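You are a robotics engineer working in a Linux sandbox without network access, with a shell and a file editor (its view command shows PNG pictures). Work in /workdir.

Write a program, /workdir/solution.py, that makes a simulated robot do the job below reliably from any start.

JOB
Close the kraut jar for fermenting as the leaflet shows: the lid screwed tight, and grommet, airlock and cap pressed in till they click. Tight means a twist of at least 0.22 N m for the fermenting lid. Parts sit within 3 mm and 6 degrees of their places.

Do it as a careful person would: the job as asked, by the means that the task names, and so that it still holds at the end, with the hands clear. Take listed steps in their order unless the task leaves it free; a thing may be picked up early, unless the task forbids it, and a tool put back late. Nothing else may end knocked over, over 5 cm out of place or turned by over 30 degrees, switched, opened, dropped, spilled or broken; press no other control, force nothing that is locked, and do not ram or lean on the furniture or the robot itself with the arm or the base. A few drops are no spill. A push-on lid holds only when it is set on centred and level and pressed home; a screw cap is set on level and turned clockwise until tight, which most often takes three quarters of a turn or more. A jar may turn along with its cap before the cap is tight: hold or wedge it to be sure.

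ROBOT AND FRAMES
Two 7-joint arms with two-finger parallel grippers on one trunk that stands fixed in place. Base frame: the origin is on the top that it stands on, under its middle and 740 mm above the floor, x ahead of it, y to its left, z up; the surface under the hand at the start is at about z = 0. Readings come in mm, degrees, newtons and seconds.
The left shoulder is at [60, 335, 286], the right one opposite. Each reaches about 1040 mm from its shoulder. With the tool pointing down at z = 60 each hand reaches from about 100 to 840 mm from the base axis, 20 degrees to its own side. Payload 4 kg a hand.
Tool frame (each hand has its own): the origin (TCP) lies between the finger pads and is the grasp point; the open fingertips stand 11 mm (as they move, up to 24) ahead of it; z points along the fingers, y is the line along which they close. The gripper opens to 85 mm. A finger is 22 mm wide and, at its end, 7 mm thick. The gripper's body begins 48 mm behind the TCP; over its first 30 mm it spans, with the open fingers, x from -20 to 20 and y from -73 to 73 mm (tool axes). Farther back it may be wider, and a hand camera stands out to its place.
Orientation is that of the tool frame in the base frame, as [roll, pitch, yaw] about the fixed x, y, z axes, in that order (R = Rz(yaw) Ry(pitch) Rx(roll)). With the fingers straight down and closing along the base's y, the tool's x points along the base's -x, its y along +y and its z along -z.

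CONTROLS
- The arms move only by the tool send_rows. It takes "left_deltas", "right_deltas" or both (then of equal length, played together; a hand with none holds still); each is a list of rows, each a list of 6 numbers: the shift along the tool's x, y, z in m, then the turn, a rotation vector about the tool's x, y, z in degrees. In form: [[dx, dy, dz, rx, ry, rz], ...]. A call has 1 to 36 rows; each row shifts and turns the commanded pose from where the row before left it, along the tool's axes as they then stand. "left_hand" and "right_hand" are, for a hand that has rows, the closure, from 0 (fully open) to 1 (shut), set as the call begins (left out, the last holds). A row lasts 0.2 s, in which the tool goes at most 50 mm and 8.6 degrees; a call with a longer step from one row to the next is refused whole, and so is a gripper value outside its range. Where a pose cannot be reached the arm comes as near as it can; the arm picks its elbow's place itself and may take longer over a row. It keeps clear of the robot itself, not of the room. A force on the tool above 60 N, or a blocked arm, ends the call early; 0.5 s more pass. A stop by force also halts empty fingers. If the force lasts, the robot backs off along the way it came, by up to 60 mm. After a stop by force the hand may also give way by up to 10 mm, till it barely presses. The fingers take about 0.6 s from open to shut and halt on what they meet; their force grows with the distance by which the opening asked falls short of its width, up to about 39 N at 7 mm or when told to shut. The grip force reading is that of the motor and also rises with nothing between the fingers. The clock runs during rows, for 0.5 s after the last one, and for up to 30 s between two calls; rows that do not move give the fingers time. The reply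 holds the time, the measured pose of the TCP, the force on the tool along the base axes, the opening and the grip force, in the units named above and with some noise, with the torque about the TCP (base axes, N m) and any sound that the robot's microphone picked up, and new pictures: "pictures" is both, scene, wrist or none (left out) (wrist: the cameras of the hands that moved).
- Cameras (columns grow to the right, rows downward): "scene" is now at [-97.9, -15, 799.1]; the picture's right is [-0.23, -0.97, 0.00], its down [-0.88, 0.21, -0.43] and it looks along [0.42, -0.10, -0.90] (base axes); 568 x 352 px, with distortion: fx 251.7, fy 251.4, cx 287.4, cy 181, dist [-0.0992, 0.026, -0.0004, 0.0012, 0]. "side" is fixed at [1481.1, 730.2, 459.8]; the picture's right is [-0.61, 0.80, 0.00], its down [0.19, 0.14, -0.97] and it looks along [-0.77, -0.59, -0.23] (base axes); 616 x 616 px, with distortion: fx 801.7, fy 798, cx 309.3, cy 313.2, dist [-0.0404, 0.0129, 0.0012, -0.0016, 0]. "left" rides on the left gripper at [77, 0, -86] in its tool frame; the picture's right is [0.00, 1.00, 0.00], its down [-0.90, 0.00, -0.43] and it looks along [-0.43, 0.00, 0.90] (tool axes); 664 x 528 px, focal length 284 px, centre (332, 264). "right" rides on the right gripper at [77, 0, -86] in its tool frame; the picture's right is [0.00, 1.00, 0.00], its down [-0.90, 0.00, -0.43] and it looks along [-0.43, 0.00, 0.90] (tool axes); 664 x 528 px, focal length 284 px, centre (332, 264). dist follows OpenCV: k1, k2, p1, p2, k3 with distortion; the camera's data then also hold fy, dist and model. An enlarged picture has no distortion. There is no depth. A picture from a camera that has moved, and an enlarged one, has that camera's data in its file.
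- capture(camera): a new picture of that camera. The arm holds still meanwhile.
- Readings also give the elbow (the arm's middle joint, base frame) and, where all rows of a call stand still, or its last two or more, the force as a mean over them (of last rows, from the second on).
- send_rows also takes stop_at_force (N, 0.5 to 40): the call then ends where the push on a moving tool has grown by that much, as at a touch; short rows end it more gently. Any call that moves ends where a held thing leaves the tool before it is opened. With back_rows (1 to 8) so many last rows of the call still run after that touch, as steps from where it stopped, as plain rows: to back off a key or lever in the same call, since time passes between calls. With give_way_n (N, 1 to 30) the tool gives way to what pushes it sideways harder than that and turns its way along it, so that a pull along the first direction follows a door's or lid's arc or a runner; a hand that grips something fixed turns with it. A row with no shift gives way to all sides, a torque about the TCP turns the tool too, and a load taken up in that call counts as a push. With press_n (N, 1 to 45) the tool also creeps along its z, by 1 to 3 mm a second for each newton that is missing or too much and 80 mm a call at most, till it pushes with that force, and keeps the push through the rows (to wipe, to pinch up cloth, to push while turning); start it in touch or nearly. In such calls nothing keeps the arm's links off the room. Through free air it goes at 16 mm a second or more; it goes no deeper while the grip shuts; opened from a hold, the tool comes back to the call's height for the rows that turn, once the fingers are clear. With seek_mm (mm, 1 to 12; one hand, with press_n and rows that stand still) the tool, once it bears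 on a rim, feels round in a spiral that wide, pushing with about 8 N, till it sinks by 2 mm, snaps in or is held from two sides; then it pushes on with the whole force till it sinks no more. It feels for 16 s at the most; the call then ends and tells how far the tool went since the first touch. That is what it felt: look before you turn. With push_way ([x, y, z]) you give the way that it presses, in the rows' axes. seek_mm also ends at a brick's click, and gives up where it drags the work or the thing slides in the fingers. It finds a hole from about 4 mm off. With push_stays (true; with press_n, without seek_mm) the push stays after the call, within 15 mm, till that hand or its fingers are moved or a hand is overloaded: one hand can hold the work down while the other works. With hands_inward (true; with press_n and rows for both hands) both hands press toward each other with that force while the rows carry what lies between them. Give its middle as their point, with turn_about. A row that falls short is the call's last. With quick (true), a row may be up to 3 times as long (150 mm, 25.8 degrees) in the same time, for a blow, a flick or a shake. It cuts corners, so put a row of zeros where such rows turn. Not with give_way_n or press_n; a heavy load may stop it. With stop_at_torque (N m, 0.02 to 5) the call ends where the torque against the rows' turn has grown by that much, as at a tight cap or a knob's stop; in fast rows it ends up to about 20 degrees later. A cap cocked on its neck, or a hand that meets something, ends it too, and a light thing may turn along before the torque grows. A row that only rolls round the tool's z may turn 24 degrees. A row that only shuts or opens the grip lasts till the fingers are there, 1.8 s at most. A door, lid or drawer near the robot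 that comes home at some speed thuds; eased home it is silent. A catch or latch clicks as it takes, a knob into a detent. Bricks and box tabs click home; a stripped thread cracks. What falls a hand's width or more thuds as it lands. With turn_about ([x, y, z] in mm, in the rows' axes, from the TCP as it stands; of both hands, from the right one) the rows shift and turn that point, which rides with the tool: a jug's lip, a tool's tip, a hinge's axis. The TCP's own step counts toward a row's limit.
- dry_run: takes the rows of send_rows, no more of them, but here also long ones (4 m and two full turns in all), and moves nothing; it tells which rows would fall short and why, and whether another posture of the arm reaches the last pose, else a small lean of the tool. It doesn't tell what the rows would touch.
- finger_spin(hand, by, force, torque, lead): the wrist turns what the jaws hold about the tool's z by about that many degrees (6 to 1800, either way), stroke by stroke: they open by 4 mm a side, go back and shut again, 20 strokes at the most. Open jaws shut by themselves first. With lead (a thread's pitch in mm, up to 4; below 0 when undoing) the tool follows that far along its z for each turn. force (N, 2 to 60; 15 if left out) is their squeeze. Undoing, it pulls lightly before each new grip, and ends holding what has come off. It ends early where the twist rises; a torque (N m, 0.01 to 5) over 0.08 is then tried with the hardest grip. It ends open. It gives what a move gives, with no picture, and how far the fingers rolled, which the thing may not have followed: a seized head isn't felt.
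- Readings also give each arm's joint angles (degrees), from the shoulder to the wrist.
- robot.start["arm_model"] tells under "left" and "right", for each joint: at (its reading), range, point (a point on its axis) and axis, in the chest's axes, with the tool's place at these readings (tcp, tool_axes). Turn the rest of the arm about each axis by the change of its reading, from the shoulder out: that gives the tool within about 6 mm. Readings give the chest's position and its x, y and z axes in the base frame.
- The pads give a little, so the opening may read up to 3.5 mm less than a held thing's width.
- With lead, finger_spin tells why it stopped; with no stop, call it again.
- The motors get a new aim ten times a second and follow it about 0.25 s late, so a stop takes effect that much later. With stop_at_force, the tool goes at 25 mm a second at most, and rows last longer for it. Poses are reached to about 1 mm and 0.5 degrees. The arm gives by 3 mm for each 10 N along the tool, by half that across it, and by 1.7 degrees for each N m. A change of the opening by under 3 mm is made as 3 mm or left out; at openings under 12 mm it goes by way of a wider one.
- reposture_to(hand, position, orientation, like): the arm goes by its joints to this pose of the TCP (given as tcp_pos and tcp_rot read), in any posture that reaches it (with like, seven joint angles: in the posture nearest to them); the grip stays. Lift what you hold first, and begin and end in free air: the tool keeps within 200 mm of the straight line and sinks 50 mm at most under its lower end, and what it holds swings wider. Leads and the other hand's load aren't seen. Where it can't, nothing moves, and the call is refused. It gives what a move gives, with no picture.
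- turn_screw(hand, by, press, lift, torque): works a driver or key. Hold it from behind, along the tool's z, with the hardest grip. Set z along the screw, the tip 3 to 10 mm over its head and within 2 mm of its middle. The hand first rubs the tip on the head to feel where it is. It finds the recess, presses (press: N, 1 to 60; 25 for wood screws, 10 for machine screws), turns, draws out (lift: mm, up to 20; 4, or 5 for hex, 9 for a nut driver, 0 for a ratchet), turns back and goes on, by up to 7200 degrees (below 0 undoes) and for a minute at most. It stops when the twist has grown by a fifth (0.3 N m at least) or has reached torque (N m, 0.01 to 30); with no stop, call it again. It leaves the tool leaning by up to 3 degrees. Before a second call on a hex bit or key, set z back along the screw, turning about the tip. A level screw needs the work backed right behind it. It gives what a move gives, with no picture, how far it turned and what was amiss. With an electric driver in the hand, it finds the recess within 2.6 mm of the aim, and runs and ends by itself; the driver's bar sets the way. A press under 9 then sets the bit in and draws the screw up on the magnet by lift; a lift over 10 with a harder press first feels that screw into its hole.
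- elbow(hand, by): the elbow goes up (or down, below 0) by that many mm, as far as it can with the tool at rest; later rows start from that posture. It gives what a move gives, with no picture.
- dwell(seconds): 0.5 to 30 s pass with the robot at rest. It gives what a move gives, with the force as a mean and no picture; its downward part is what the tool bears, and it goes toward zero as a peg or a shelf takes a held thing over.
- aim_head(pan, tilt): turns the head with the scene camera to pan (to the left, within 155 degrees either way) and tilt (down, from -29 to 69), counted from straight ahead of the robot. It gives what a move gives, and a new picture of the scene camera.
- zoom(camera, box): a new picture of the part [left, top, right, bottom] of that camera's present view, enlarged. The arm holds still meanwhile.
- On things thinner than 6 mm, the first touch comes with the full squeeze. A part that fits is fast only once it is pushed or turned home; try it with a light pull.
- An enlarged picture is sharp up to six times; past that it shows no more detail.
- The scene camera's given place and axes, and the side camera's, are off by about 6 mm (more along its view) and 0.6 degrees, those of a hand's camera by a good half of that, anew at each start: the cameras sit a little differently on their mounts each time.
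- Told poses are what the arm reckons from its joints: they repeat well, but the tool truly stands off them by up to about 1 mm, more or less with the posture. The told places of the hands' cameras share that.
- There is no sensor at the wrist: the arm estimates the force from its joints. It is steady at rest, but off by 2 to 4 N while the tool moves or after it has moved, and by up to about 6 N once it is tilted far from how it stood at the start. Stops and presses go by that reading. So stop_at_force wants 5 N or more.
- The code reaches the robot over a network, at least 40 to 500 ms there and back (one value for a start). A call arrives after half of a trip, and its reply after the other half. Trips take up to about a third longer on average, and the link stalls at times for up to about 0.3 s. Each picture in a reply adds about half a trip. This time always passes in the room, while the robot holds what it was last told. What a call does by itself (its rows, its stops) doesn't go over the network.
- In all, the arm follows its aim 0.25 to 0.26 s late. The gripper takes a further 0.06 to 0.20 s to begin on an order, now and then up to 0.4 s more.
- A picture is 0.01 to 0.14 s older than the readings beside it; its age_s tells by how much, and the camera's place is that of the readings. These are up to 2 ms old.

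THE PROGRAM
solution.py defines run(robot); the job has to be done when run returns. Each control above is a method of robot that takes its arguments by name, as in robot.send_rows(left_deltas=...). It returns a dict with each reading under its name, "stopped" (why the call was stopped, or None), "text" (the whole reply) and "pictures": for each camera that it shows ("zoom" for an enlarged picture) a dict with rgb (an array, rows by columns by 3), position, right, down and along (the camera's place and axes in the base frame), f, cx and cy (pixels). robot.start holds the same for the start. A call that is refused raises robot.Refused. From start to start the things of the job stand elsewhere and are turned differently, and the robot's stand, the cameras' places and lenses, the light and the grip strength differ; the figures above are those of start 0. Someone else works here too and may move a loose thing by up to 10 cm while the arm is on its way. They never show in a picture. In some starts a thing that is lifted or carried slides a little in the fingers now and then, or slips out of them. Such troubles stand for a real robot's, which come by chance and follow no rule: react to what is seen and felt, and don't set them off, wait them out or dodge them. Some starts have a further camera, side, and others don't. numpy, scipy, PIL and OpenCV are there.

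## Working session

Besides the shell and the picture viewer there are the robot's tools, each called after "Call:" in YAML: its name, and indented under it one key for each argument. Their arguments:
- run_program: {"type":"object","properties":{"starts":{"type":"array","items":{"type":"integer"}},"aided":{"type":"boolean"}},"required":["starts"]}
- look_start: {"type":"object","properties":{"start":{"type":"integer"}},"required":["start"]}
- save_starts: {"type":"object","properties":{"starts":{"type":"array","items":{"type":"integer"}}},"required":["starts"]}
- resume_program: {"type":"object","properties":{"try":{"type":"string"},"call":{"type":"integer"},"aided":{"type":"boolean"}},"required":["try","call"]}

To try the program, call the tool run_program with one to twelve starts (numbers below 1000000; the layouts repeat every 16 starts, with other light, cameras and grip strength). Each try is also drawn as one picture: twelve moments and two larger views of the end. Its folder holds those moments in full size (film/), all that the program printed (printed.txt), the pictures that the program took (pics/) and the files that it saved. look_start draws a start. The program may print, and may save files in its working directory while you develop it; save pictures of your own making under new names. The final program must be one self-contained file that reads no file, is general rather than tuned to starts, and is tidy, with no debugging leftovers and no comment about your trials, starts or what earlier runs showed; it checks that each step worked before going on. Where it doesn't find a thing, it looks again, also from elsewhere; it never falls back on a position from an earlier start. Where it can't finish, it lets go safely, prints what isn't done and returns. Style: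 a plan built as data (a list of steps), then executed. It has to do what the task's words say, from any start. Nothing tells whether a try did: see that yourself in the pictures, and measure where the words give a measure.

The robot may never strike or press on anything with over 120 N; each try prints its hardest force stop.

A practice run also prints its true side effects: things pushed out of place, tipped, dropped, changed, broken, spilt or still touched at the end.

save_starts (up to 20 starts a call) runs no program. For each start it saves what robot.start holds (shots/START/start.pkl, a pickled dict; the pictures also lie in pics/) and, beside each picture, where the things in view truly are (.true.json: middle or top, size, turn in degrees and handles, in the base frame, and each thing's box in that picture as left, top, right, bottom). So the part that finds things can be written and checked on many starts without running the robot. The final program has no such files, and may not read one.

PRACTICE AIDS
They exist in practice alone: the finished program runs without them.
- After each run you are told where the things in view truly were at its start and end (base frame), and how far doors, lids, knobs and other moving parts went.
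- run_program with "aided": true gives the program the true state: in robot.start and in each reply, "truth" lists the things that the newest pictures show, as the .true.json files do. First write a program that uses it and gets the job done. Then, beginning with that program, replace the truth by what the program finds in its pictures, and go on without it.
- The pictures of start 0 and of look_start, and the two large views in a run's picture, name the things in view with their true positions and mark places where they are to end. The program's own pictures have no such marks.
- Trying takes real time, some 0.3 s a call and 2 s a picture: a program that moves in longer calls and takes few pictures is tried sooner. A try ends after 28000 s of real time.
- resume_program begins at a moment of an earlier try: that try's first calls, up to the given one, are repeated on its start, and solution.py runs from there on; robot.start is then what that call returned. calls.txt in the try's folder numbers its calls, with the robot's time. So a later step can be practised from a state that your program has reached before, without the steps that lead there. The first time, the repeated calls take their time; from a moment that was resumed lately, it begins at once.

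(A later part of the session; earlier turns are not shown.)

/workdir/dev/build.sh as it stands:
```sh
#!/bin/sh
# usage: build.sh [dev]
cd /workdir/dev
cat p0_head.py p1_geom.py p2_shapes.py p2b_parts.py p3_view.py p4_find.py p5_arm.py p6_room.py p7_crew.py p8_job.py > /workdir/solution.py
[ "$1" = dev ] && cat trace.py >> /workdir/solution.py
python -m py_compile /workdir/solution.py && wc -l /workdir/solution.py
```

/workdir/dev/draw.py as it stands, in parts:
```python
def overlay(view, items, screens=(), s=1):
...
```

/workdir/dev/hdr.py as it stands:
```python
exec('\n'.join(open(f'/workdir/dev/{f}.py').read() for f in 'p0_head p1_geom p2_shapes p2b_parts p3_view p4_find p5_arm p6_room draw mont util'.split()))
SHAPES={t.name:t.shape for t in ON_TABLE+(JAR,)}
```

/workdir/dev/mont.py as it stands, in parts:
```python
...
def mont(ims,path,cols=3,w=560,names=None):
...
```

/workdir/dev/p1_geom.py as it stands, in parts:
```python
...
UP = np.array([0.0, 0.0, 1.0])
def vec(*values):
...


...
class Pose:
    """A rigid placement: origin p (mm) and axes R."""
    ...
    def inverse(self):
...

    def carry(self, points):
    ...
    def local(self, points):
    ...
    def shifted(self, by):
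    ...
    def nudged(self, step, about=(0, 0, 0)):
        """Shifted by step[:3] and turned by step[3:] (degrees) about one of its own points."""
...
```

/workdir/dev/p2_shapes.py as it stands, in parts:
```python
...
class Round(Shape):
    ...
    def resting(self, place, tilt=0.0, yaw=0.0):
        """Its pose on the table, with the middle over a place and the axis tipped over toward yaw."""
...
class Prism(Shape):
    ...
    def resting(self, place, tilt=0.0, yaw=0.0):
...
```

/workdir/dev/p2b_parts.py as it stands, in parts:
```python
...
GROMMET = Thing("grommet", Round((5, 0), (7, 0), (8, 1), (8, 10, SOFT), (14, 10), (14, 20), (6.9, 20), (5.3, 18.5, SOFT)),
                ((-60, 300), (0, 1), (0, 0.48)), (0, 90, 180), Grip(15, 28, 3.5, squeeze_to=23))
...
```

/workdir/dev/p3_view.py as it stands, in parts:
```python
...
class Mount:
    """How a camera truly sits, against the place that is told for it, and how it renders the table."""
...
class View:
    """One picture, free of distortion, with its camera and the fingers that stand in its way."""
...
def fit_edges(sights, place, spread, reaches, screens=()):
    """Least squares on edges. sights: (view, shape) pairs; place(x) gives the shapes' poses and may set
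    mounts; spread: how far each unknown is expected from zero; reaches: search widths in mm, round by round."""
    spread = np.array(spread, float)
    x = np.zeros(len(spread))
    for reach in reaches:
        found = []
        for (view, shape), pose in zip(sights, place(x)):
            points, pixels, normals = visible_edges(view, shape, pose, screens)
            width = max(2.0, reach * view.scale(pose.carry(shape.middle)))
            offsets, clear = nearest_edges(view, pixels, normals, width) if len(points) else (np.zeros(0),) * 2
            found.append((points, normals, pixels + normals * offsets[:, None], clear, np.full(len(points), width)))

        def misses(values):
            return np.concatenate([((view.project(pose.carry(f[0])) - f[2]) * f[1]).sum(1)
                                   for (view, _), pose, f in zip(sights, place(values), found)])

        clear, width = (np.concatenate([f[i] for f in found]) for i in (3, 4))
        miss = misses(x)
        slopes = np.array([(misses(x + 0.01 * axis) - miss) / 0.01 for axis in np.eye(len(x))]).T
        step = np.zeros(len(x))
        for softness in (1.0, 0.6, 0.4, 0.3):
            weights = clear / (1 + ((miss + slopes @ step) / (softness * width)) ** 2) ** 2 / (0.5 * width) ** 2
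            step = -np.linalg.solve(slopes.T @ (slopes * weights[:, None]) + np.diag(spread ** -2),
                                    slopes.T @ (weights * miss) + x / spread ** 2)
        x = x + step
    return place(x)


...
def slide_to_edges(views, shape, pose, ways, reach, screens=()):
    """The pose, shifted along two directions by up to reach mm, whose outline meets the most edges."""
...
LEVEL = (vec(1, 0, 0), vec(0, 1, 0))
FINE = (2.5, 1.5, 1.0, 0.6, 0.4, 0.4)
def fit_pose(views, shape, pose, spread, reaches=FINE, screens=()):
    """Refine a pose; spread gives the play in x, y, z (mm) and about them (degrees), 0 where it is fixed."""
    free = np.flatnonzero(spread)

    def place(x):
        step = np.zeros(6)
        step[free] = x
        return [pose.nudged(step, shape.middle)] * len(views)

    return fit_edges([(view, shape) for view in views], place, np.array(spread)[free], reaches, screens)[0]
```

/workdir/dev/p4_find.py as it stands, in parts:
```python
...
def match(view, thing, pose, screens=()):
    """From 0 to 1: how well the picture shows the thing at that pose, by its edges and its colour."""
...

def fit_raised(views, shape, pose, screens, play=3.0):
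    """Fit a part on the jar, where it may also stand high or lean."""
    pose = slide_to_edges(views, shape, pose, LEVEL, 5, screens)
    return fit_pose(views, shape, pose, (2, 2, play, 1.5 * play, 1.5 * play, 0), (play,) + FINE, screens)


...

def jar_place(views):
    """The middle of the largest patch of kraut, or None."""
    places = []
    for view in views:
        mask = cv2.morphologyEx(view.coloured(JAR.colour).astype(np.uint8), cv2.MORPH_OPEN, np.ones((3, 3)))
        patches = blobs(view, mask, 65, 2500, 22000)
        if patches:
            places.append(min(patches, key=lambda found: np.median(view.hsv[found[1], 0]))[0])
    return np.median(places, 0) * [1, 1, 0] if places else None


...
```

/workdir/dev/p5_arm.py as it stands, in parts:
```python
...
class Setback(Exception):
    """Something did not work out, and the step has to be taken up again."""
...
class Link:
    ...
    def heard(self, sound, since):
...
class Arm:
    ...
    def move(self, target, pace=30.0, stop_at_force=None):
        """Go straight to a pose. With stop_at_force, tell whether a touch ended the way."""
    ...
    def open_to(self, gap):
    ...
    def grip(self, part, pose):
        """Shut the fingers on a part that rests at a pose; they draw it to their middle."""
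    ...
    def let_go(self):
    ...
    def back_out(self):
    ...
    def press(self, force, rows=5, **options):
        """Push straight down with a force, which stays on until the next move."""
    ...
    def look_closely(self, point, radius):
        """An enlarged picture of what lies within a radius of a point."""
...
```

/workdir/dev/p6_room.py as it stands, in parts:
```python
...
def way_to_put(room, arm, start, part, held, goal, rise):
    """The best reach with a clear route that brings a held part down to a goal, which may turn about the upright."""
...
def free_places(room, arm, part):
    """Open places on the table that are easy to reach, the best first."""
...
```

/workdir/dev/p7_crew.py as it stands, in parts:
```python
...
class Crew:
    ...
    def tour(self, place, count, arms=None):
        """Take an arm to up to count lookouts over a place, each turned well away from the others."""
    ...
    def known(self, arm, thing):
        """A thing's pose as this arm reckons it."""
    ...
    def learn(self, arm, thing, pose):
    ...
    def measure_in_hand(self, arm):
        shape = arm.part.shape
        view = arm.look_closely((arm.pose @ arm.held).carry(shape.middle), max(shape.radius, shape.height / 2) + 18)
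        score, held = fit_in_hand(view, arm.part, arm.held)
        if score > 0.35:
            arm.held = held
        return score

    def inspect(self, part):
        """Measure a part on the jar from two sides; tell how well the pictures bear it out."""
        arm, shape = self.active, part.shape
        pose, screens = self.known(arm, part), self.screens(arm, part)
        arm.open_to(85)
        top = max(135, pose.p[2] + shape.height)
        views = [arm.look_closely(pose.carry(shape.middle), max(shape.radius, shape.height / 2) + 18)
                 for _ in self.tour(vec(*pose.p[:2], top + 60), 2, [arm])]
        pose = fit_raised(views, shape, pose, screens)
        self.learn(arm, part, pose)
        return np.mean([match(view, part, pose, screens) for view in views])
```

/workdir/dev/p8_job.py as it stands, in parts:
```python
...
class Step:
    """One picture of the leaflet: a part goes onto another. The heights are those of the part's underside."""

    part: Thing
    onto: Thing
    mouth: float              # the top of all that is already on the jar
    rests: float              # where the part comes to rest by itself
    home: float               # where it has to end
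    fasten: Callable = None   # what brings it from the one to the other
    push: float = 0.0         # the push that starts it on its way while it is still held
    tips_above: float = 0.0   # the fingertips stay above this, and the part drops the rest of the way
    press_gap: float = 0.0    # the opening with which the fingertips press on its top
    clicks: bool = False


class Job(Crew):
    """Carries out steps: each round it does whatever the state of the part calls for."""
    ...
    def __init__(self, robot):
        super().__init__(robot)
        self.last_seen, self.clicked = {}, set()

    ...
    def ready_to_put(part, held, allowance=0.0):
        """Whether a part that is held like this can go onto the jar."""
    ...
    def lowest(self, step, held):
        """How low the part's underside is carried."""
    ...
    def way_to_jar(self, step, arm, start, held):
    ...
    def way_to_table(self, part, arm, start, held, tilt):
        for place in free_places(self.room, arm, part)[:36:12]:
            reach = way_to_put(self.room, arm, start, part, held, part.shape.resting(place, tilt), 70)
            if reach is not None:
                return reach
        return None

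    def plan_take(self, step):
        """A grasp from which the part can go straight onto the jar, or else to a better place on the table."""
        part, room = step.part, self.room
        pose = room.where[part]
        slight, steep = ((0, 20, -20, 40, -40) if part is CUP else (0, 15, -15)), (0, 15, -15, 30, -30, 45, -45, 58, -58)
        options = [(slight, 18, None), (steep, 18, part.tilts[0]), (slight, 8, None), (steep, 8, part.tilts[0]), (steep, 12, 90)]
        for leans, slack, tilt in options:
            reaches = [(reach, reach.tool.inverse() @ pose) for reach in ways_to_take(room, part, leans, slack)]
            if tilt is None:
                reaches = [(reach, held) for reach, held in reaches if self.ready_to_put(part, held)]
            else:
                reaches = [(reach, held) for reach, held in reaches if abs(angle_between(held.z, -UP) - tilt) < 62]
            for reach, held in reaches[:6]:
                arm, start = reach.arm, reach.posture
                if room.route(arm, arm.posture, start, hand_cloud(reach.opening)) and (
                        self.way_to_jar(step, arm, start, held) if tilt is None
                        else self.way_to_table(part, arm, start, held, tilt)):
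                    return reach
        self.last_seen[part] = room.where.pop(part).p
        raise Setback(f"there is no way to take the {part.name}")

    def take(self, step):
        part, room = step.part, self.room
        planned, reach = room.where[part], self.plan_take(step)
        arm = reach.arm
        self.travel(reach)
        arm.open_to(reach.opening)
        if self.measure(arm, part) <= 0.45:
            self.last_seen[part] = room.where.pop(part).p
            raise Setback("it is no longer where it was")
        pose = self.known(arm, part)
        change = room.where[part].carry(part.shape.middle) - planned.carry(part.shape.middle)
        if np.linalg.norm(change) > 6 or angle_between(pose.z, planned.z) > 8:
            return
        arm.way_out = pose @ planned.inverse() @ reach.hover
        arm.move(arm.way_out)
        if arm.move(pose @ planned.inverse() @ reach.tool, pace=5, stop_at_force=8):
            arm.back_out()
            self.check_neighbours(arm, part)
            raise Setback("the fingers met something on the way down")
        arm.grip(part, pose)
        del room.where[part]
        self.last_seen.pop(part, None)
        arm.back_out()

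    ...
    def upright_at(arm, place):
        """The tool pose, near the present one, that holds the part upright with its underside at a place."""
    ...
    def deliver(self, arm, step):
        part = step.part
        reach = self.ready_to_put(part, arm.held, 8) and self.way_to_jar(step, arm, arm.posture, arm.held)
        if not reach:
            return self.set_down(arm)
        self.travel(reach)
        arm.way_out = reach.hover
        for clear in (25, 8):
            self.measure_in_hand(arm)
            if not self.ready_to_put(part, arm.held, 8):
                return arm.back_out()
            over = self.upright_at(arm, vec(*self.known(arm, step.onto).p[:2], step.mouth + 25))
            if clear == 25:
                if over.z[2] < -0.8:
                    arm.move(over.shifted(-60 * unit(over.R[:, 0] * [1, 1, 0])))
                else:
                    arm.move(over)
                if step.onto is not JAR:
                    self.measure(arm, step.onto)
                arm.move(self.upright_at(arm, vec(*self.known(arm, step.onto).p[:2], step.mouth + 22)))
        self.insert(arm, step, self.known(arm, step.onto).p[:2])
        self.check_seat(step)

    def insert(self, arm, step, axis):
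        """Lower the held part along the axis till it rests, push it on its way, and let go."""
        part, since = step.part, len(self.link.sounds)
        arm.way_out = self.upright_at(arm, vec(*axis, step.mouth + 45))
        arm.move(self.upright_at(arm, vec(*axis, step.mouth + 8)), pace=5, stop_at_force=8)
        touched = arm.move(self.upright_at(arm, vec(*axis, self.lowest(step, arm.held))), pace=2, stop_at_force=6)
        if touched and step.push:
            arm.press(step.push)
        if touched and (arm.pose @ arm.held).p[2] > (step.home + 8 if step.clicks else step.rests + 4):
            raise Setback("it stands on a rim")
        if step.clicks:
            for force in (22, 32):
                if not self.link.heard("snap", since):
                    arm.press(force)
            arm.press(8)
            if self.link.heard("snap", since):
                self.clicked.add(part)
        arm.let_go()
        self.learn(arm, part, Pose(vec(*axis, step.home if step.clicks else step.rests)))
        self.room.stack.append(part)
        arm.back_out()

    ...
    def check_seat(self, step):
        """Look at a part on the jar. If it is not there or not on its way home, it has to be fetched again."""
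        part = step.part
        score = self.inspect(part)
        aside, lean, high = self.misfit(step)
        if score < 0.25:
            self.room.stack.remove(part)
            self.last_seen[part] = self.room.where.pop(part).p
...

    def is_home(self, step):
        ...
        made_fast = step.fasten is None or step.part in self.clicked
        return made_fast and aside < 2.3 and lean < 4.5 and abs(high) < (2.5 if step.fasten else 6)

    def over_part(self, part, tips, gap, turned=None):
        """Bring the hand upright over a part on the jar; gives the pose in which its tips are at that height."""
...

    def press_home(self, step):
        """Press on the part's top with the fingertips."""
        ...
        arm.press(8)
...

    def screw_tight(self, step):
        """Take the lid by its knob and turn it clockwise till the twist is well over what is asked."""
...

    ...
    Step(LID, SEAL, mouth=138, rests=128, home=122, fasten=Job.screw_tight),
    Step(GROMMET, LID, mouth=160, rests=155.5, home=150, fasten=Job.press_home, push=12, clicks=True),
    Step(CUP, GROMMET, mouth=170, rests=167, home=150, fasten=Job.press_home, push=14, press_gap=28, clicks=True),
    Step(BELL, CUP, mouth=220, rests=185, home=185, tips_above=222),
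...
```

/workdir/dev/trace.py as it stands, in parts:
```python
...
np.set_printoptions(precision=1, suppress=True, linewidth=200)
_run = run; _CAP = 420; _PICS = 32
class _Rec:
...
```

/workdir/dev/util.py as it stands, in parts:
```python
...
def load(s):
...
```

View /tmp/m.png

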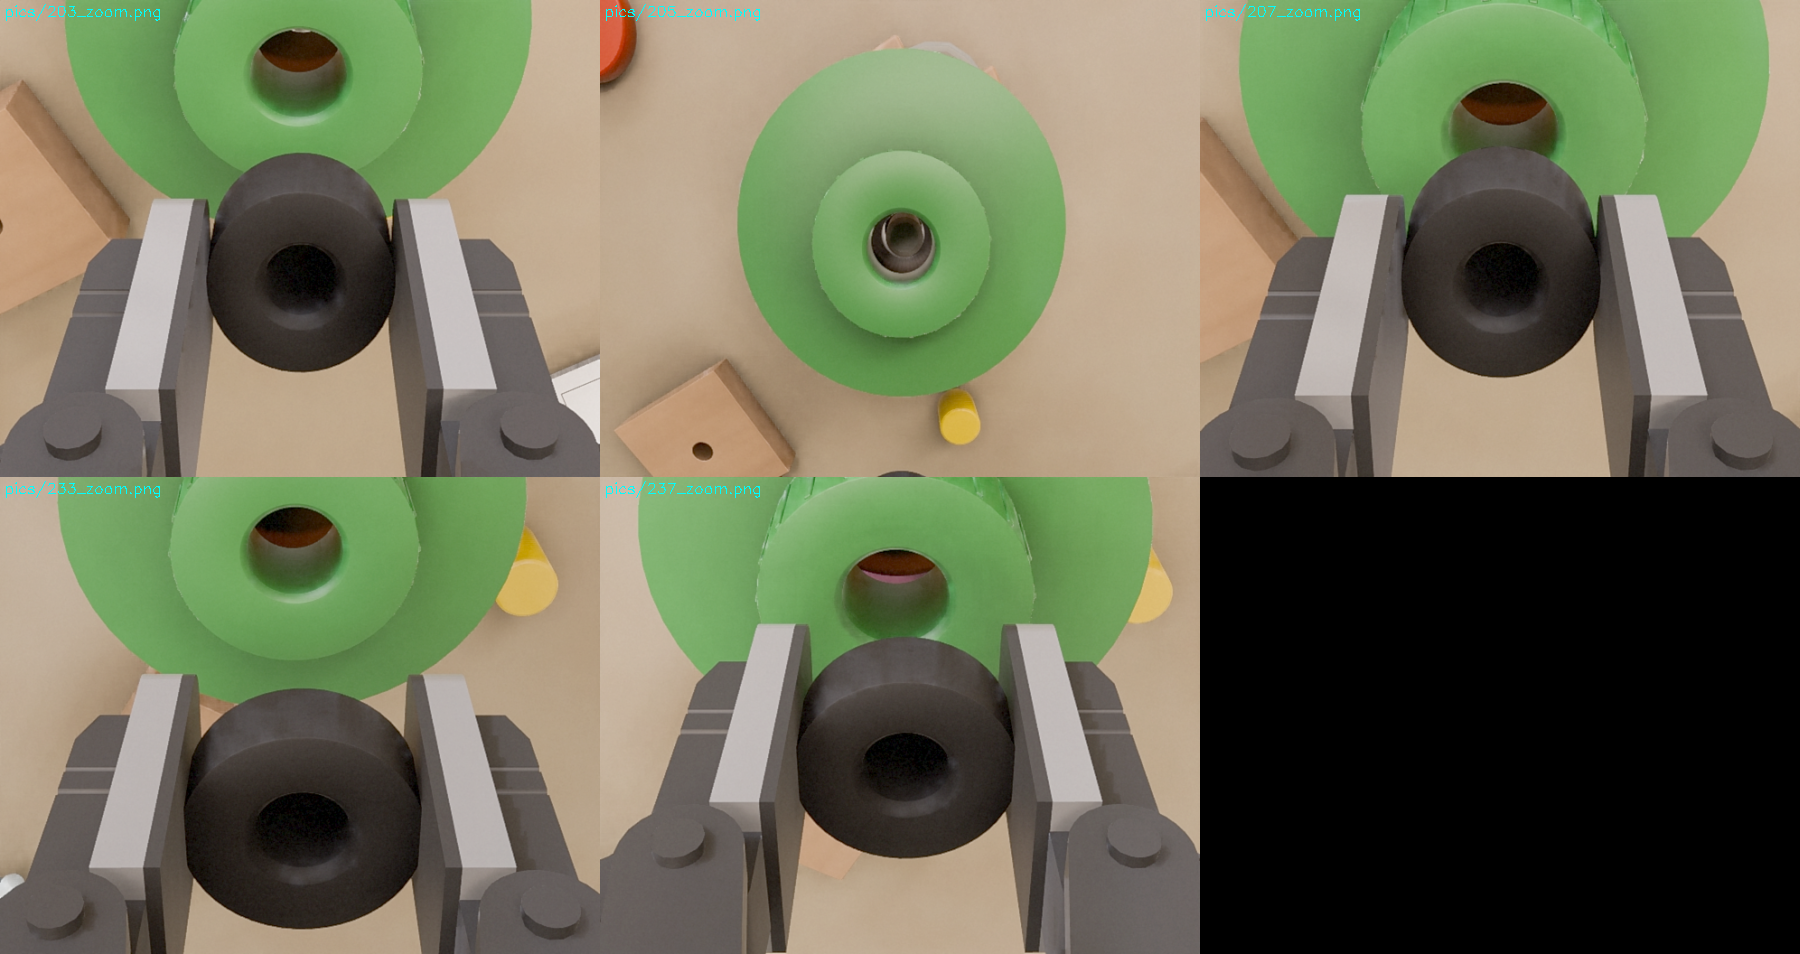

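```bash
cd /workdir/dev; grep offsets ../runs/015_start7/printed.txt; cat > t9.py <<'EOF'
exec(open('/workdir/dev/hdr.py').read())
CAM=Pose((77,0,-86),np.c_[[0,1,0],[-.903,0,-.4298],[-.4298,0,.903]])
def view_of(f,err,gap):
    j=json.load(open(f+'.json')); j['rgb']=cv2.imread(f+'.png')[...,::-1]; m=Mount(); m.error=np.array(err,float)
    v=View(j,m); v.tool=v.told@CAM.inverse(); v.gap=gap; return v
ims=[]
for n,gap,h in ((203,24.5,(0.4,0,36)),(207,24.5,(.4,0,36)),(233,27.5,(-.7,0,24.5))):
    v=view_of('/workdir/runs/015_start7/pics/%d_zoom'%n,[.6,-.6,.9,-.5,0,.7],gap); held=Pose(h,np.diag([1,-1,-1.]))
    for sp in ((.01,.5,.01,.1,.1),(2,.5,2,.1,.1)):
        X=[]
        def place(x):
            X[:]=x; return [v.tool@Pose(x[:3])@Pose(R=np.diag([1+x[3],gap/28+x[4],1]))@held]
        p,=fit_edges([(v,GROMMET.shape)],place,sp,FINE); print(n,np.array(X)*[1,1,1,100,100],gap/28,match(v,GROMMET,p))
    ims.append(overlay(v,[(GROMMET.shape,p)]))
mont(ims,'/tmp/m.png',3,560)
EOF
python t9.py
```

```text
  #41 t118 offsets [('right', array([-0.3,  0.8,  0. ]), array([-0.1, -0.2,  0.8, -0.5,  0.2,  0.3])), ('left', array([ 0.3, -0.8,  0. ]), array([ 1.1,  0.2, -1.3, -0.1, -0.2, -0.3]))]
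203 [ 0.   -0.19  0.    6.15 -0.88] 0.875 0.6760081052780151
203 [ 0.52 -0.21  0.88 -1.16 -2.44] 0.875 0.9003273248672485
207 [-0.   -0.19 -0.    6.42 -0.82] 0.875 0.6651219129562378
207 [ 0.62 -0.21  0.76 -1.15 -2.58] 0.875 0.8992884755134583
233 [ 0.   -0.26  0.    0.83  2.44] 0.9821428571428571 0.8450824022293091
233 [ 0.31 -0.24 -0.08 -0.99  1.45] 0.9821428571428571 0.8693976998329163
```

```bash
cd /workdir/dev; python - <<'EOF'
s=open('p4_find.py').read()
old=s[s.index("def fit_raised"):s.index("def jar_place")]
s=s.replace(old,'''def fit_raised(views, shape, pose, screens, play=3.0, reach=5.0):
    """Fit a part on the jar, where it may also stand high or lean."""
    pose = slide_to_edges(views, shape, pose, LEVEL, reach, screens)
    return fit_pose(views, shape, pose, (2, 2, play, 1.5 * play, 1.5 * play, 0), (play,) + FINE, screens)


def fit_in_hand(view, part, held):
    """A held part's pose in the tool frame, and how well it matches. Between the pads it may have slid or tipped,
    and rubber is squashed."""
    tool, shape, soft = view.tool, part.shape, part.grip.squeeze_to > 0

    def squashed(extra=0.0):
        return tool @ Pose(R=np.diag([1, min(1, view.gap / part.grip.width - 0.02) + extra if soft else 1, 1]))

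    def moved(start, x):
        return start.nudged(x[:6], start.local(vec(0, 0, 12)))

    fits = []
    for tip, reach in ((0, 0), (0, 16), (12, 16), (-12, 16), (25, 16), (-25, 16), (40, 16), (-40, 16)):
        start = moved(held, vec(0, 0, 0, 0, tip, 0))
        if reach:
            shift = slide_to_edges([view], shape, squashed() @ start, tool.R.T[::2], reach).p - (squashed() @ start).p
            start = start.shifted(shift @ tool.R)
        (pose,), x = fit_edges([(view, shape)], lambda x: [squashed(x[6]) @ moved(start, x)], (2, 0.5, 2, 2, 5, 2, 0.02), FINE)
        fits.append((match(view, part, pose) - 0.002 * (abs(tip) + reach), moved(start, x)))
        if fits[-1][0] > 0.78:
            break
    return max(fits, key=lambda fit: fit[0])


''')
open('p4_find.py','w').write(s)
s=open('p3_view.py').read()
s=s.replace("    return place(x)\n","    return place(x), x\n").replace("np.array(spread)[free], reaches, screens)[0]","np.array(spread)[free], reaches, screens)[0][0]")
s=s.replace('''    """Least squares on edges. sights: (view, shape) pairs; place(x) gives the shapes' poses and may set
    mounts; spread: how far each unknown is expected from zero; reaches: search widths in mm, round by round."""''','''    """Least squares on edges; gives the poses and the unknowns. sights: (view, shape) pairs; place(x) gives the
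    shapes' poses; spread: how far each unknown is expected from zero; reaches: search widths in mm, round by round."""''')
open('p3_view.py','w').write(s)

s=open('p7_crew.py').read()
s=s.replace("        if score > 0.35:\n            arm.held = held","        if score > 0.5:\n            arm.held = held")
old=s[s.index("    def inspect(self"):]
s=s.replace(old,'''    def inspect(self, part, ledges):
        """Measure a part on the jar from two sides; tell how well the pictures bear it out. If it is not
        where it was put, it may stand aside on one of the ledges (heights)."""
        arm, shape = self.active, part.shape
        pose, screens = self.known(arm, part), self.screens(arm, part)
        arm.open_to(85)
        top = max(135, pose.p[2] + shape.height)
        views = [arm.look_closely(pose.carry(shape.middle), max(shape.radius, shape.height / 2) + 22)
                 for _ in self.tour(vec(*pose.p[:2], top + 60), 2, [arm])]
        if not views:
            raise Setback(f"the {arm.side} hand does not get over the jar")
        fits = []
        for start, reach in [(pose, 5)] + [(Pose(vec(*pose.p[:2], z)), reach) for z in ledges for reach in (10, 28)]:
            fit = fit_raised(views, shape, start, screens, reach=reach)
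            fits.append((np.mean([match(view, part, fit, screens) for view in views]), fit))
            if fits[-1][0] > 0.68:
                break
        score, pose = max(fits, key=lambda fit: fit[0])
        self.learn(arm, part, pose)
        return score
''')
open('p7_crew.py','w').write(s)

s=open('p8_job.py').read()
old=s[s.index("        touched = arm.move(self.upright_at(arm, vec(*axis, self.lowest"):s.index("        arm.let_go()\n        self.learn(arm, part, Pose(vec(*axis")]
s=s.replace(old,'''        lowest = self.lowest(step, arm.held)
        touched = arm.move(self.upright_at(arm, vec(*axis, lowest)), pace=2, stop_at_force=6)
        pressing = touched and step.clicks and lowest < step.home + 0.5
        if pressing:
            arm.open_to(0)
            self.press_till_click(part, (12, 22, 32))
        height = (arm.pose @ arm.held).p[2]
        if touched and part not in self.clicked and height > max(lowest, step.home + 4 if pressing else step.rests) + 4:
            self.misses += 1
            raise Setback("it stands on a rim")
''')
s=s.replace("        part, since = step.part, len(self.link.sounds)\n        arm.way_out = self.upright_at","        part = step.part\n        arm.way_out = self.upright_at")
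s=s.replace("Pose(vec(*axis, step.home if step.clicks else step.rests))","Pose(vec(*axis, height if pressing else step.rests))")
s=s.replace("    push: float = 0.0         # the push that starts it on its way while it is still held\n","")
s=s.replace(", push=12","").replace(", push=14","")
s=s.replace("home=150, fasten=Job.press_home, clicks=True)","home=150, fasten=Job.press_home, tips_above=160.5, clicks=True)")
s=s.replace("self.last_seen, self.clicked = {}, set()","self.last_seen, self.clicked, self.misses = {}, set(), 0")
s=s.replace('''        reach = self.ready_to_put(part, arm.held, 8) and self.way_to_jar(step, arm, arm.posture, arm.held)
''','''        ready = self.misses < 2 and self.ready_to_put(part, arm.held, 8)
        reach = ready and self.way_to_jar(step, arm, arm.posture, arm.held)
''')
s=s.replace("        del room.where[part]\n","        del room.where[part]\n        self.misses = 0\n")
old=s[s.index("        for place in free_places"):s.index("    def plan_take")]
s=s.replace(old,'''        for drop, place in product((0, 6), free_places(self.room, arm, part)[:36:12]):
            reach = way_to_put(self.room, arm, start, part, held, part.shape.resting(place, tilt).shifted(UP * drop), 70)
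            if reach is not None:
                return reach
        return None

''')
s=s.replace("score = self.inspect(part)","score = self.inspect(part, (step.home, step.mouth))").replace("if score < 0.25:","if score < 0.45:")
s=s.replace("return made_fast and aside < 2.3 and lean < 4.5 and abs(high) < (2.5 if step.fasten else 6)","return made_fast and aside < (4 if step.fasten else 2.2) and lean < 4.5 and abs(high) < (2.5 if step.fasten else 6)")
old=s[s.index("    def press_home"):s.index("    def screw_tight")]
s=s.replace(old,'''    def press_till_click(self, part, forces):
        since = len(self.link.sounds)
        for force in forces:
            self.active.press(force)
            if self.link.heard("snap", since):
                self.clicked.add(part)
                break
        self.active.press(8)

    def press_home(self, step):
        """Press on the part's top with the fingertips."""
        arm, part = self.active, step.part
        tool = self.over_part(part, step.home + part.shape.height, step.press_gap)
        arm.open_to(step.press_gap)
        if not arm.move(tool.shifted(UP * (step.rests - step.home + 6)), pace=5, stop_at_force=8):
            arm.move(tool.shifted(-UP * 3), pace=2, stop_at_force=6)
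        self.press_till_click(part, (25, 45))
        high = arm.pose.p[2] - tool.p[2]
        self.room.where[part].p[2] = step.home + max(high, 0)
        if not step.clicks and high < 2.5:
            self.clicked.add(part)
        arm.back_out()

''')
s=s.replace("self.clicked","self.fast")
open('p8_job.py','w').write(s)
s=open('trace.py').read()
s=s.replace("_CAP = 420","_CAP = 400")
open('trace.py','w').write(s)
EOF
./build.sh dev
```

```text
1838 /workdir/solution.py
```

Call:
run_program:
  starts: [7,0,1,2]

```text
start 7: the program ran to its end; ended at 406 s after 310 calls; force stops 0; side effects: none; picture: runs/016_start7/film.png
truly, at the start (base frame, mm): stemmed press plate middle [478.0, 188.0, 20.0], turned 165.0 degrees; stoneware weight middle [448.0, 100.0, 13.0], turned 160.0 degrees; lip seal middle [556.0, -165.0, 6.0], turned -84.0 degrees; airlock bell middle [412.0, -116.0, 16.0], turned -3.0 degrees; fermenting lid middle [698.0, -13.0, 19.0], turned 40.0 degrees; rubber grommet middle [360.0, -213.0, 10.0], turned 0.0 degrees; airlock cup middle [163.0, -17.0, 19.0], turned -70.0 degrees; airlock cap middle [353.0, 133.0, 7.0], turned -91.0 degrees; fermenting jar leaflet middle [627.0, -342.0, 133.0], turned -180.0 degrees; square kraut jar middle [438.0, -10.0, 68.0], turned 180.0 degrees; airlock block middle [278.0, -60.0, 12.0], turned 180.0 degrees
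truly, at the end (base frame, mm): stemmed press plate middle [431.0, -8.0, 105.0], turned 135.0 degrees; stoneware weight middle [432.0, -7.0, 102.0], turned 134.0 degrees; lip seal middle [556.0, -165.0, 6.0], turned -84.0 degrees; airlock bell middle [412.0, -116.0, 16.0], turned -3.0 degrees; fermenting lid middle [698.0, -13.0, 19.0], turned 40.0 degrees; rubber grommet middle [360.0, -213.0, 10.0], turned 0.0 degrees; airlock cup middle [163.0, -17.0, 19.0], turned -70.0 degrees; airlock cap middle [353.0, 133.0, 7.0], turned -91.0 degrees
e left block 0.82 [279.1 -59.5   0. ] tilt 0.0 change [-0.1  0.2  0. ]
  #279 t379 measure left weight 0.86 [432.6  -7.6  87.4] tilt 0.3 change [ 0.3  0.3 -0.1]
weight: the fingers met something on the way down
  #279 t379 plan weight left cost 0 lean 0 open 60 [42. 31. -0. 83.  0. 66.  3.]
  #282 t382 measure left weight 0.86 [432.5  -7.7  87.4] tilt 0.4 change [-0.1 -0.1 -0. ]
     #284 send_rows [433.1, -7.9, 154.1] F [1.3, 1.5, 1.8] gap 59.9   stopped in row 13 (left hand): the force on the tool changed by as much as was asked; the 
  #286 t387 measure left cap 0.84 [355.7 132.1   0. ] tilt 0.0 change [0.3 0.1 0. ]
  #287 t387 measure left bell 0.77 [ 412.4 -116.8    0. ] tilt 0.0 change [0.1 0.2 0. ]
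  #288 t387 measure left block 0.81 [279.4 -59.7   0. ] tilt 0.0 change [ 0.2 -0.2  0. ]
  #289 t387 measure left weight 0.85 [432.5  -7.9  87.4] tilt 0.4 change [ 0.  -0.2  0. ]
weight: the fingers met something on the way down
  #289 t387 plan weight left cost 0 lean 0 open 60 [42. 31. -0. 83.  0. 66.  3.]
  #292 t390 measure left weight 0.86 [432.5  -7.9  87.4] tilt 0.4 change [-0. -0.  0.]
     #294 send_rows [432.9, -7.9, 154.0] F [-2.6, 1.7, 3.0] gap 59.9   stopped in row 13 (left hand): the force on the tool changed by as much as was asked; the 
  #296 t395 measure left cap 0.88 [355.7 132.    0. ] tilt 0.0 change [ 0.  -0.1  0. ]
  #297 t395 measure left bell 0.77 [ 412.4 -117.     0. ] tilt 0.0 change [ 0.1 -0.3  0. ]
  #298 t395 measure left block 0.80 [279.3 -59.6   0. ] tilt 0.0 change [-0.1  0.1  0. ]
  #299 t395 measure left weight 0.85 [432.4  -7.8  87.4] tilt 0.4 change [-0.1  0.1 -0. ]
weight: the fingers met something on the way down
  #299 t395 plan weight left cost 0 lean 0 open 60 [42. 31.  0. 83.  0. 66.  3.]
  #302 t397 measure left weight 0.86 [432.5  -7.8  87.4] tilt 0.3 change [ 0.1 -0.  -0. ]
     #304 send_rows [432.6, -7.6, 154.0] F [-0.6, -0.4, 3.0] gap 59.9   stopped in row 14 (left hand): the force on the tool changed by as much as was asked; the 
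  #306 t402 measure left cap 0.86 [355.6 132.    0. ] tilt 0.0 change [-0.1  0.1  0. ]
  #307 t402 measure left bell 0.78 [ 412.4 -116.9    0. ] tilt 0.0 change [-0.1  0.2  0. ]
  #308 t402 measure left block 0.81 [279.4 -59.6   0. ] tilt 0.0 change [0.1 0.  0. ]
  #309 t402 measure left weight 0.87 [432.5  -7.8  87.4] tilt 0.4 change [ 0.  0. -0.]
weight: the fingers met something on the way down
not done: weight, seal, lid, grommet, cup, bell, cap
calls 311 robot t 405.5 cpu 53

start 0: the program ran to its end; ended at 674 s after 317 calls; force stops 0; side effects: none; picture: runs/016_start0/film.png
truly, at the start (base frame, mm): stemmed press plate middle [653.0, 164.0, 20.0], turned -170.0 degrees; stoneware weight middle [666.0, -51.0, 13.0], turned -132.0 degrees; lip seal middle [470.0, -209.0, 6.0], turned 5.0 degrees; airlock bell middle [284.0, -23.0, 16.0], turned -47.0 degrees; fermenting lid middle [547.0, -61.0, 19.0], turned 113.0 degrees; rubber grommet middle [29.0, -151.0, 10.0], turned -166.0 degrees; airlock cup middle [479.0, 106.0, 19.0], turned 65.0 degrees; airlock cap middle [180.0, 49.0, 7.0], turned -87.0 degrees; fermenting jar leaflet middle [576.0, -380.0, 133.0], turned 177.0 degrees; square kraut jar middle [388.0, -60.0, 68.0], turned 180.0 degrees; airlock block middle [228.0, -110.0, 12.0], turned 180.0 degrees
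truly, at the end (base frame, mm): stemmed press plate middle [388.0, -58.0, 105.0], turned 176.0 degrees; stoneware weight middle [388.0, -58.0, 102.0], turned -117.0 degrees; lip seal middle [389.0, -60.0, 132.0], turned -23.0 degrees; airlock bell middle [387.0, -60.0, 201.0], turned -33.0 degrees; fermenting lid middle [388.0, -60.0, 141.0], turned -60.0 degrees; rubber grommet middle [388.0, -60.0, 160.0], turned 180.0 degrees; airlock cup middle [388.0, -60.0, 185.0], turned 82.0 degrees; airlock cap middle [388.0, -60.0, 217.0], turned -117.0 degrees; square kraut jar middle [388.0, -60.0, 68.0], turned -179.0 degrees; fermenting jar leaflet middle [576.0, -380.0, 133.0], turned 177.0 degrees; airlock block middle [228.0, -110.0, 12.0], turned 180.0 degrees
d cup 0.87 slid [-0.4 -1.2  0.1] tipped [-0.3 -0.1 -0.5] gap 38.4
  #241 t544 measure left grommet 0.00 [389.1 -59.8 149.1] tilt 0.2 change [0. 0. 0.]
  #243 t545 in hand cup 0.89 slid [-0.2 -0.1  0.1] tipped [-0.  -0.   0.1] gap 38.4
     #245 send_rows [390.0, -48.7, 199.5] F [1.2, -3.1, 3.6] gap 38.4   stopped in row 16 (left hand): the force on the tool changed by as much as was asked; the 
     #247 send_rows press 12 [389.9, -48.8, 199.3] F [1.4, -2.4, 12.1] gap 38.4   
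     #248 send_rows press 22 [389.8, -48.8, 199.0] F [1.5, 0.1, 22.7] gap 38.4   
     #249 send_rows press 32 [389.9, -49.1, 197.6] F [1.5, 0.4, 32.2] gap 38.4 snap  
     #250 send_rows press 8 [390.0, -49.3, 197.7] F [1.7, -3.7, 7.4] gap 38.4   
  #261 t581 inspect cup 0.96 [389.1 -60.1 149.4] tilt 0.1 from jar [ 0.4 -0.4]
the cup is in place
  #261 t581 plan bell left cost 25 lean 15 open 40 [ 71.  24.   0. 116.  24.  37.  90.]
  #266 t589 measure left bell 0.91 [285.3 -23.3   0. ] tilt 0.0 change [-0.1  0.   0. ]
  #269 t596 grip bell 21.6 38.7 [282.  -23.3  46.9] [ 8.9  0.  46.2]
  #273 t601 in hand bell 0.91 slid [-0.3 -0.5  0. ] tipped [ 0.  -0.8  0. ] gap 21.6
  #275 t603 measure left cup 0.98 [388.7 -59.8 149.5] tilt 0.2 change [-0.4  0.3  0.1]
  #277 t604 in hand bell 0.90 slid [ 0.5 -0.  -0. ] tipped [-0.1  0.   0. ] gap 21.6
  #286 t620 inspect bell 0.90 [388.6 -59.7 184.6] tilt 0.5 from jar [-0.1 -0. ]
the bell is in place
  #286 t620 plan cap right cost 3 lean 0 open 64 [ 72.  28.   0. 112.   0.  40.   3.]
  #292 t631 measure right cap 0.75 [180.2  49.5   0. ] tilt 0.0 change [-0.7  0.2  0. ]
  #295 t638 grip cap 45.6 38.5 [180.2  49.4  23.8] [ 0.2  0.  23.8]
  #299 t644 in hand cap 0.93 slid [-0.7 -0.2  1.3] tipped [-0.1  0.1 -0. ] gap 45.6
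  #301 t646 measure right cup 0.72 [388.  -59.8 149.5] tilt 0.2 change [-0.7 -0.5 -0.1]
  #303 t647 in hand cap 0.93 slid [-0.3  0.1  0.1] tipped [ 0.3  0.1 -0. ] gap 45.6
     #305 send_rows [388.6, -59.7, 242.2] F [2.6, -0.8, -1.6] gap 45.6   stopped in row 9 (right hand): the force on the tool changed by as much as was asked; the 
     #307 send_rows press 12 [388.8, -59.7, 235.2] F [-1.1, -4.2, 12.3] gap 45.6   
     #308 send_rows press 22 [389.0, -59.5, 234.2] F [-1.2, -5.1, 20.6] gap 45.6 snap, pop  
     #309 send_rows press 8 [389.2, -59.2, 234.2] F [0.1, -2.3, 8.5] gap 45.6   
  #316 t668 inspect cap 0.80 [388.7 -59.3 210.3] tilt 1.1 from jar [-0.1 -0.1]
the cap is in place
the jar is closed
calls 318 robot t 674.0 cpu 56

start 1: the program ran to its end; ended at 681 s after 297 calls; force stops 0; side effects: none; picture: runs/016_start1/film.png
truly, at the start (base frame, mm): stemmed press plate middle [340.0, 56.0, 20.0], turned -13.0 degrees; stoneware weight middle [661.0, -137.0, 13.0], turned -99.0 degrees; lip seal middle [500.0, -100.0, 6.0], turned -97.0 degrees; airlock bell middle [422.0, -159.0, 16.0], turned -86.0 degrees; fermenting lid middle [543.0, 99.0, 19.0], turned -13.0 degrees; rubber grommet middle [190.0, -6.0, 10.0], turned -88.0 degrees; airlock cup middle [256.0, -43.0, 19.0], turned -64.0 degrees; airlock cap middle [110.0, 119.0, 7.0], turned -154.0 degrees; square kraut jar middle [388.0, -60.0, 68.0], turned 180.0 degrees; airlock block middle [228.0, -110.0, 12.0], turned 180.0 degrees; fermenting jar leaflet middle [646.0, -382.0, 133.0], turned -179.0 degrees
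truly, at the end (base frame, mm): stemmed press plate middle [389.0, -59.0, 105.0], turned -27.0 degrees; stoneware weight middle [390.0, -58.0, 102.0], turned -67.0 degrees; lip seal middle [388.0, -60.0, 132.0], turned -98.0 degrees; airlock bell middle [388.0, -61.0, 201.0], turned -37.0 degrees; fermenting lid middle [388.0, -60.0, 141.0], turned 145.0 degrees; rubber grommet middle [388.0, -60.0, 160.0], turned 62.0 degrees; airlock cup middle [388.0, -60.0, 185.0], turned 136.0 degrees; airlock cap middle [388.0, -60.0, 217.0], turned 147.0 degrees; square kraut jar middle [388.0, -60.0, 68.0], turned -180.0 degrees; airlock block middle [228.0, -110.0, 12.0], turned 180.0 degrees
 slid [-0.6  0.7  0.7] tipped [-0.8 -0.   0.2] gap 38.0
  #226 t556 measure right grommet 0.98 [389.  -60.2 149.5] tilt 0.4 change [ 0.9 -2.  -0.3]
  #228 t557 in hand cup 0.89 slid [-0.   0.5 -0.3] tipped [-0.8 -0.   0. ] gap 38.0
     #230 send_rows [370.2, -53.7, 197.7] F [0.5, 0.2, 0.3] gap 38.0   stopped in row 16 (right hand): the force on the tool changed by as much as was asked; the
     #232 send_rows press 12 [370.0, -53.7, 197.2] F [-0.7, 1.0, 11.6] gap 38.0   
     #233 send_rows press 22 [370.3, -53.4, 195.8] F [-5.3, 1.8, 22.2] gap 38.0 snap  
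     #234 send_rows press 8 [370.4, -53.5, 195.9] F [-4.1, 1.5, 8.0] gap 38.0   
  #243 t586 inspect cup 0.94 [388.3 -58.4 150.4] tilt 0.1 from jar [0.  0.1]
the cup is in place
  #243 t586 plan bell right cost 27 lean 15 open 40 [ 10.  24.  -0. 117. -24.  39. -82.]
  #247 t594 measure right bell 0.91 [ 422.6 -157.5    0. ] tilt 0.0 change [-1.4  0.8  0. ]
  #250 t601 grip bell 22.0 44.7 [ 422.  -160.2   47.4] [ 9.7 -0.  46.5]
  #254 t606 in hand bell 0.95 slid [ 0.4 -0.8  1.5] tipped [ 0.1  0.9 -0.1] gap 22.0
  #256 t608 measure right cup 0.97 [388.  -59.2 150.3] tilt 0.2 change [-0.3 -0.7 -0.1]
  #258 t610 in hand bell 0.95 slid [-0.3  0.3 -0.7] tipped [-0.5 -0.7  0.1] gap 22.0
  #267 t627 inspect bell 0.84 [388.6 -59.8 185.3] tilt 0.2 from jar [ 0.3 -1.3]
the bell is in place
  #267 t627 plan cap right cost 2 lean 0 open 64 [ 83.  32.   0. 103.  -0.  45.  22.]
  #271 t634 measure right cap 0.87 [110.3 119.8   0. ] tilt 0.0 change [0.6 5.3 0. ]
  #274 t641 grip cap 46.0 44.8 [110.6 119.9  24.2] [-0.1  0.  24.2]
  #278 t647 in hand cap 0.90 slid [-0.7 -0.1  0.2] tipped [ 0.1 -0.3  0. ] gap 46.0
  #280 t649 measure right cup 0.98 [388.5 -59.2 150.3] tilt 0.2 change [ 0.6 -0.1 -0.1]
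  #282 t651 in hand cap 0.91 slid [0.4 0.2 0.1] tipped [ 0.1  0.1 -0.1] gap 46.0
     #284 send_rows [388.3, -59.2, 242.8] F [-1.3, 1.3, -1.8] gap 46.0   stopped in row 8 (right hand): the force on the tool changed by as much as was asked; the 
     #286 send_rows press 12 [388.4, -58.9, 235.5] F [-2.1, -1.6, 12.1] gap 46.0   
     #287 send_rows press 22 [388.3, -58.8, 235.3] F [-4.1, -3.6, 20.6] gap 46.0   
     #288 send_rows press 32 [388.7, -58.3, 234.3] F [-6.8, -4.4, 31.9] gap 45.6 snap, pop  
     #289 send_rows press 8 [388.8, -58.3, 234.3] F [-1.4, 0.8, 6.9] gap 45.6   
  #296 t675 inspect cap 0.89 [388.4 -58.6 210.4] tilt 0.7 from jar [ 0.1 -0. ]
the cap is in place
the jar is closed
calls 298 robot t 680.6 cpu 50

start 2: the program ran to its end; ended at 671 s after 290 calls; force stops 0; side effects: none; picture: runs/016_start2/film.png
truly, at the start (base frame, mm): stemmed press plate middle [156.0, -2.0, 20.0], turned -41.0 degrees; stoneware weight middle [255.0, -212.0, 13.0], turned -164.0 degrees; lip seal middle [392.0, 104.0, 6.0], turned 79.0 degrees; airlock bell middle [363.0, -13.0, 16.0], turned 103.0 degrees; fermenting lid middle [167.0, 173.0, 19.0], turned -111.0 degrees; rubber grommet middle [614.0, -91.0, 10.0], turned 88.0 degrees; airlock cup middle [662.0, -370.0, 19.0], turned 147.0 degrees; airlock cap middle [516.0, -11.0, 7.0], turned -49.0 degrees; square kraut jar middle [404.0, -107.0, 68.0], turned -45.0 degrees; airlock block middle [553.0, -185.0, 12.0], turned -45.0 degrees; fermenting jar leaflet middle [447.0, 310.0, 133.0], turned -44.0 degrees
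truly, at the end (base frame, mm): stemmed press plate middle [405.0, -108.0, 105.0], turned -26.0 degrees; stoneware weight middle [406.0, -109.0, 102.0], turned -149.0 degrees; lip seal middle [405.0, -107.0, 132.0], turned 64.0 degrees; airlock bell middle [406.0, -105.0, 201.0], turned 71.0 degrees; fermenting lid middle [405.0, -107.0, 141.0], turned 13.0 degrees; rubber grommet middle [405.0, -107.0, 160.0], turned 90.0 degrees; airlock cup middle [405.0, -107.0, 185.0], turned 156.0 degrees; airlock cap middle [405.0, -107.0, 217.0], turned -48.0 degrees; fermenting jar leaflet middle [447.0, 310.0, 133.0], turned -44.0 degrees; square kraut jar middle [405.0, -107.0, 68.0], turned -44.0 degrees
 42.3 [ 671.1 -362.    30.2] [-47.1  -0.1  11.4]
  #215 t540 in hand cup 0.91 slid [ 0.3 -1.2 -1.6] tipped [-0.1 -0.2  0.8] gap 38.4
  #217 t541 measure right grommet 0.00 [ 403.6 -106.6  149.7] tilt 0.8 change [0. 0. 0.]
  #219 t542 in hand cup 0.92 slid [-0.1  0.   0.3] tipped [0.  0.1 0. ] gap 38.4
     #221 send_rows [394.8, -103.0, 198.5] F [-2.6, -0.5, 2.8] gap 38.4   stopped in row 16 (right hand): the force on the tool changed by as much as was asked; the
     #223 send_rows press 12 [394.5, -103.5, 197.9] F [-4.2, -0.1, 13.1] gap 38.4   
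     #224 send_rows press 22 [394.7, -103.5, 197.0] F [-2.2, 0.6, 22.3] gap 38.4 snap  
     #225 send_rows press 8 [394.8, -103.6, 197.1] F [-0.4, -0.8, 8.3] gap 38.4   
  #237 t583 inspect cup 0.97 [ 403.7 -106.7  149.9] tilt 0.2 from jar [-0.  -0.2]
the cup is in place
  #237 t583 plan bell right cost 29 lean 15 open 40 [ 60.  32.  -0. 100.  18.  53.  63.]
  #241 t589 measure right bell 0.96 [362.3 -12.2   0. ] tilt 0.0 change [-1.2 -1.5  0. ]
  #244 t596 grip bell 22.0 42.7 [360.4 -10.2  46.6] [ 9.5  0.  45.7]
  #248 t601 in hand bell 0.96 slid [-0.6 -0.3  0.8] tipped [-0.1 -0.4 -0. ] gap 22.0
  #250 t603 measure right cup 0.96 [ 405.3 -105.9  150.1] tilt 0.4 change [1.6 0.7 0.3]
  #252 t605 in hand bell 0.95 slid [-0.3 -0.6  0.3] tipped [ 0.2  0.2 -0. ] gap 22.0
  #261 t621 inspect bell 0.81 [ 404.8 -104.4  185.1] tilt 0.5 from jar [1.1 2. ]
the bell is in place
  #261 t621 plan cap right cost 1 lean 0 open 64 [35. 44. -0. 79. -0. 57. -5.]
  #265 t628 measure right cap 0.94 [515.3 -10.4   0. ] tilt 0.0 change [-1.4  1.3  0. ]
  #268 t635 grip cap 45.6 43.2 [515.3 -10.   24.3] [-0.2  0.  24.3]
  #272 t641 in hand cap 0.91 slid [-0.3 -1.1 -0.3] tipped [ 0.4 -0.4  0.1] gap 45.6
  #274 t642 measure right cup 0.73 [ 404.4 -107.3  150.3] tilt 0.2 change [-0.9 -1.4  0.2]
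  #276 t644 in hand cap 0.91 slid [ 0.2  0.2 -0.8] tipped [-0.1  0.3 -0. ] gap 45.6
     #278 send_rows [404.9, -107.4, 235.6] F [-2.2, -1.6, 1.5] gap 45.6   stopped in row 11 (right hand): the force on the tool changed by as much as was asked; the
     #280 send_rows press 12 [404.9, -107.4, 235.2] F [-3.6, -2.0, 11.5] gap 45.6   
     #281 send_rows press 22 [404.6, -107.5, 233.9] F [-6.0, -3.0, 21.1] gap 45.6 snap  
     #282 send_rows press 8 [404.7, -107.5, 233.9] F [-4.3, -0.9, 8.1] gap 45.6   
  #289 t665 inspect cap 0.94 [ 404.3 -106.5  210.7] tilt 0.1 from jar [ 0.6 -0. ]
the cap is in place
the jar is closed
calls 291 robot t 670.9 cpu 50
```

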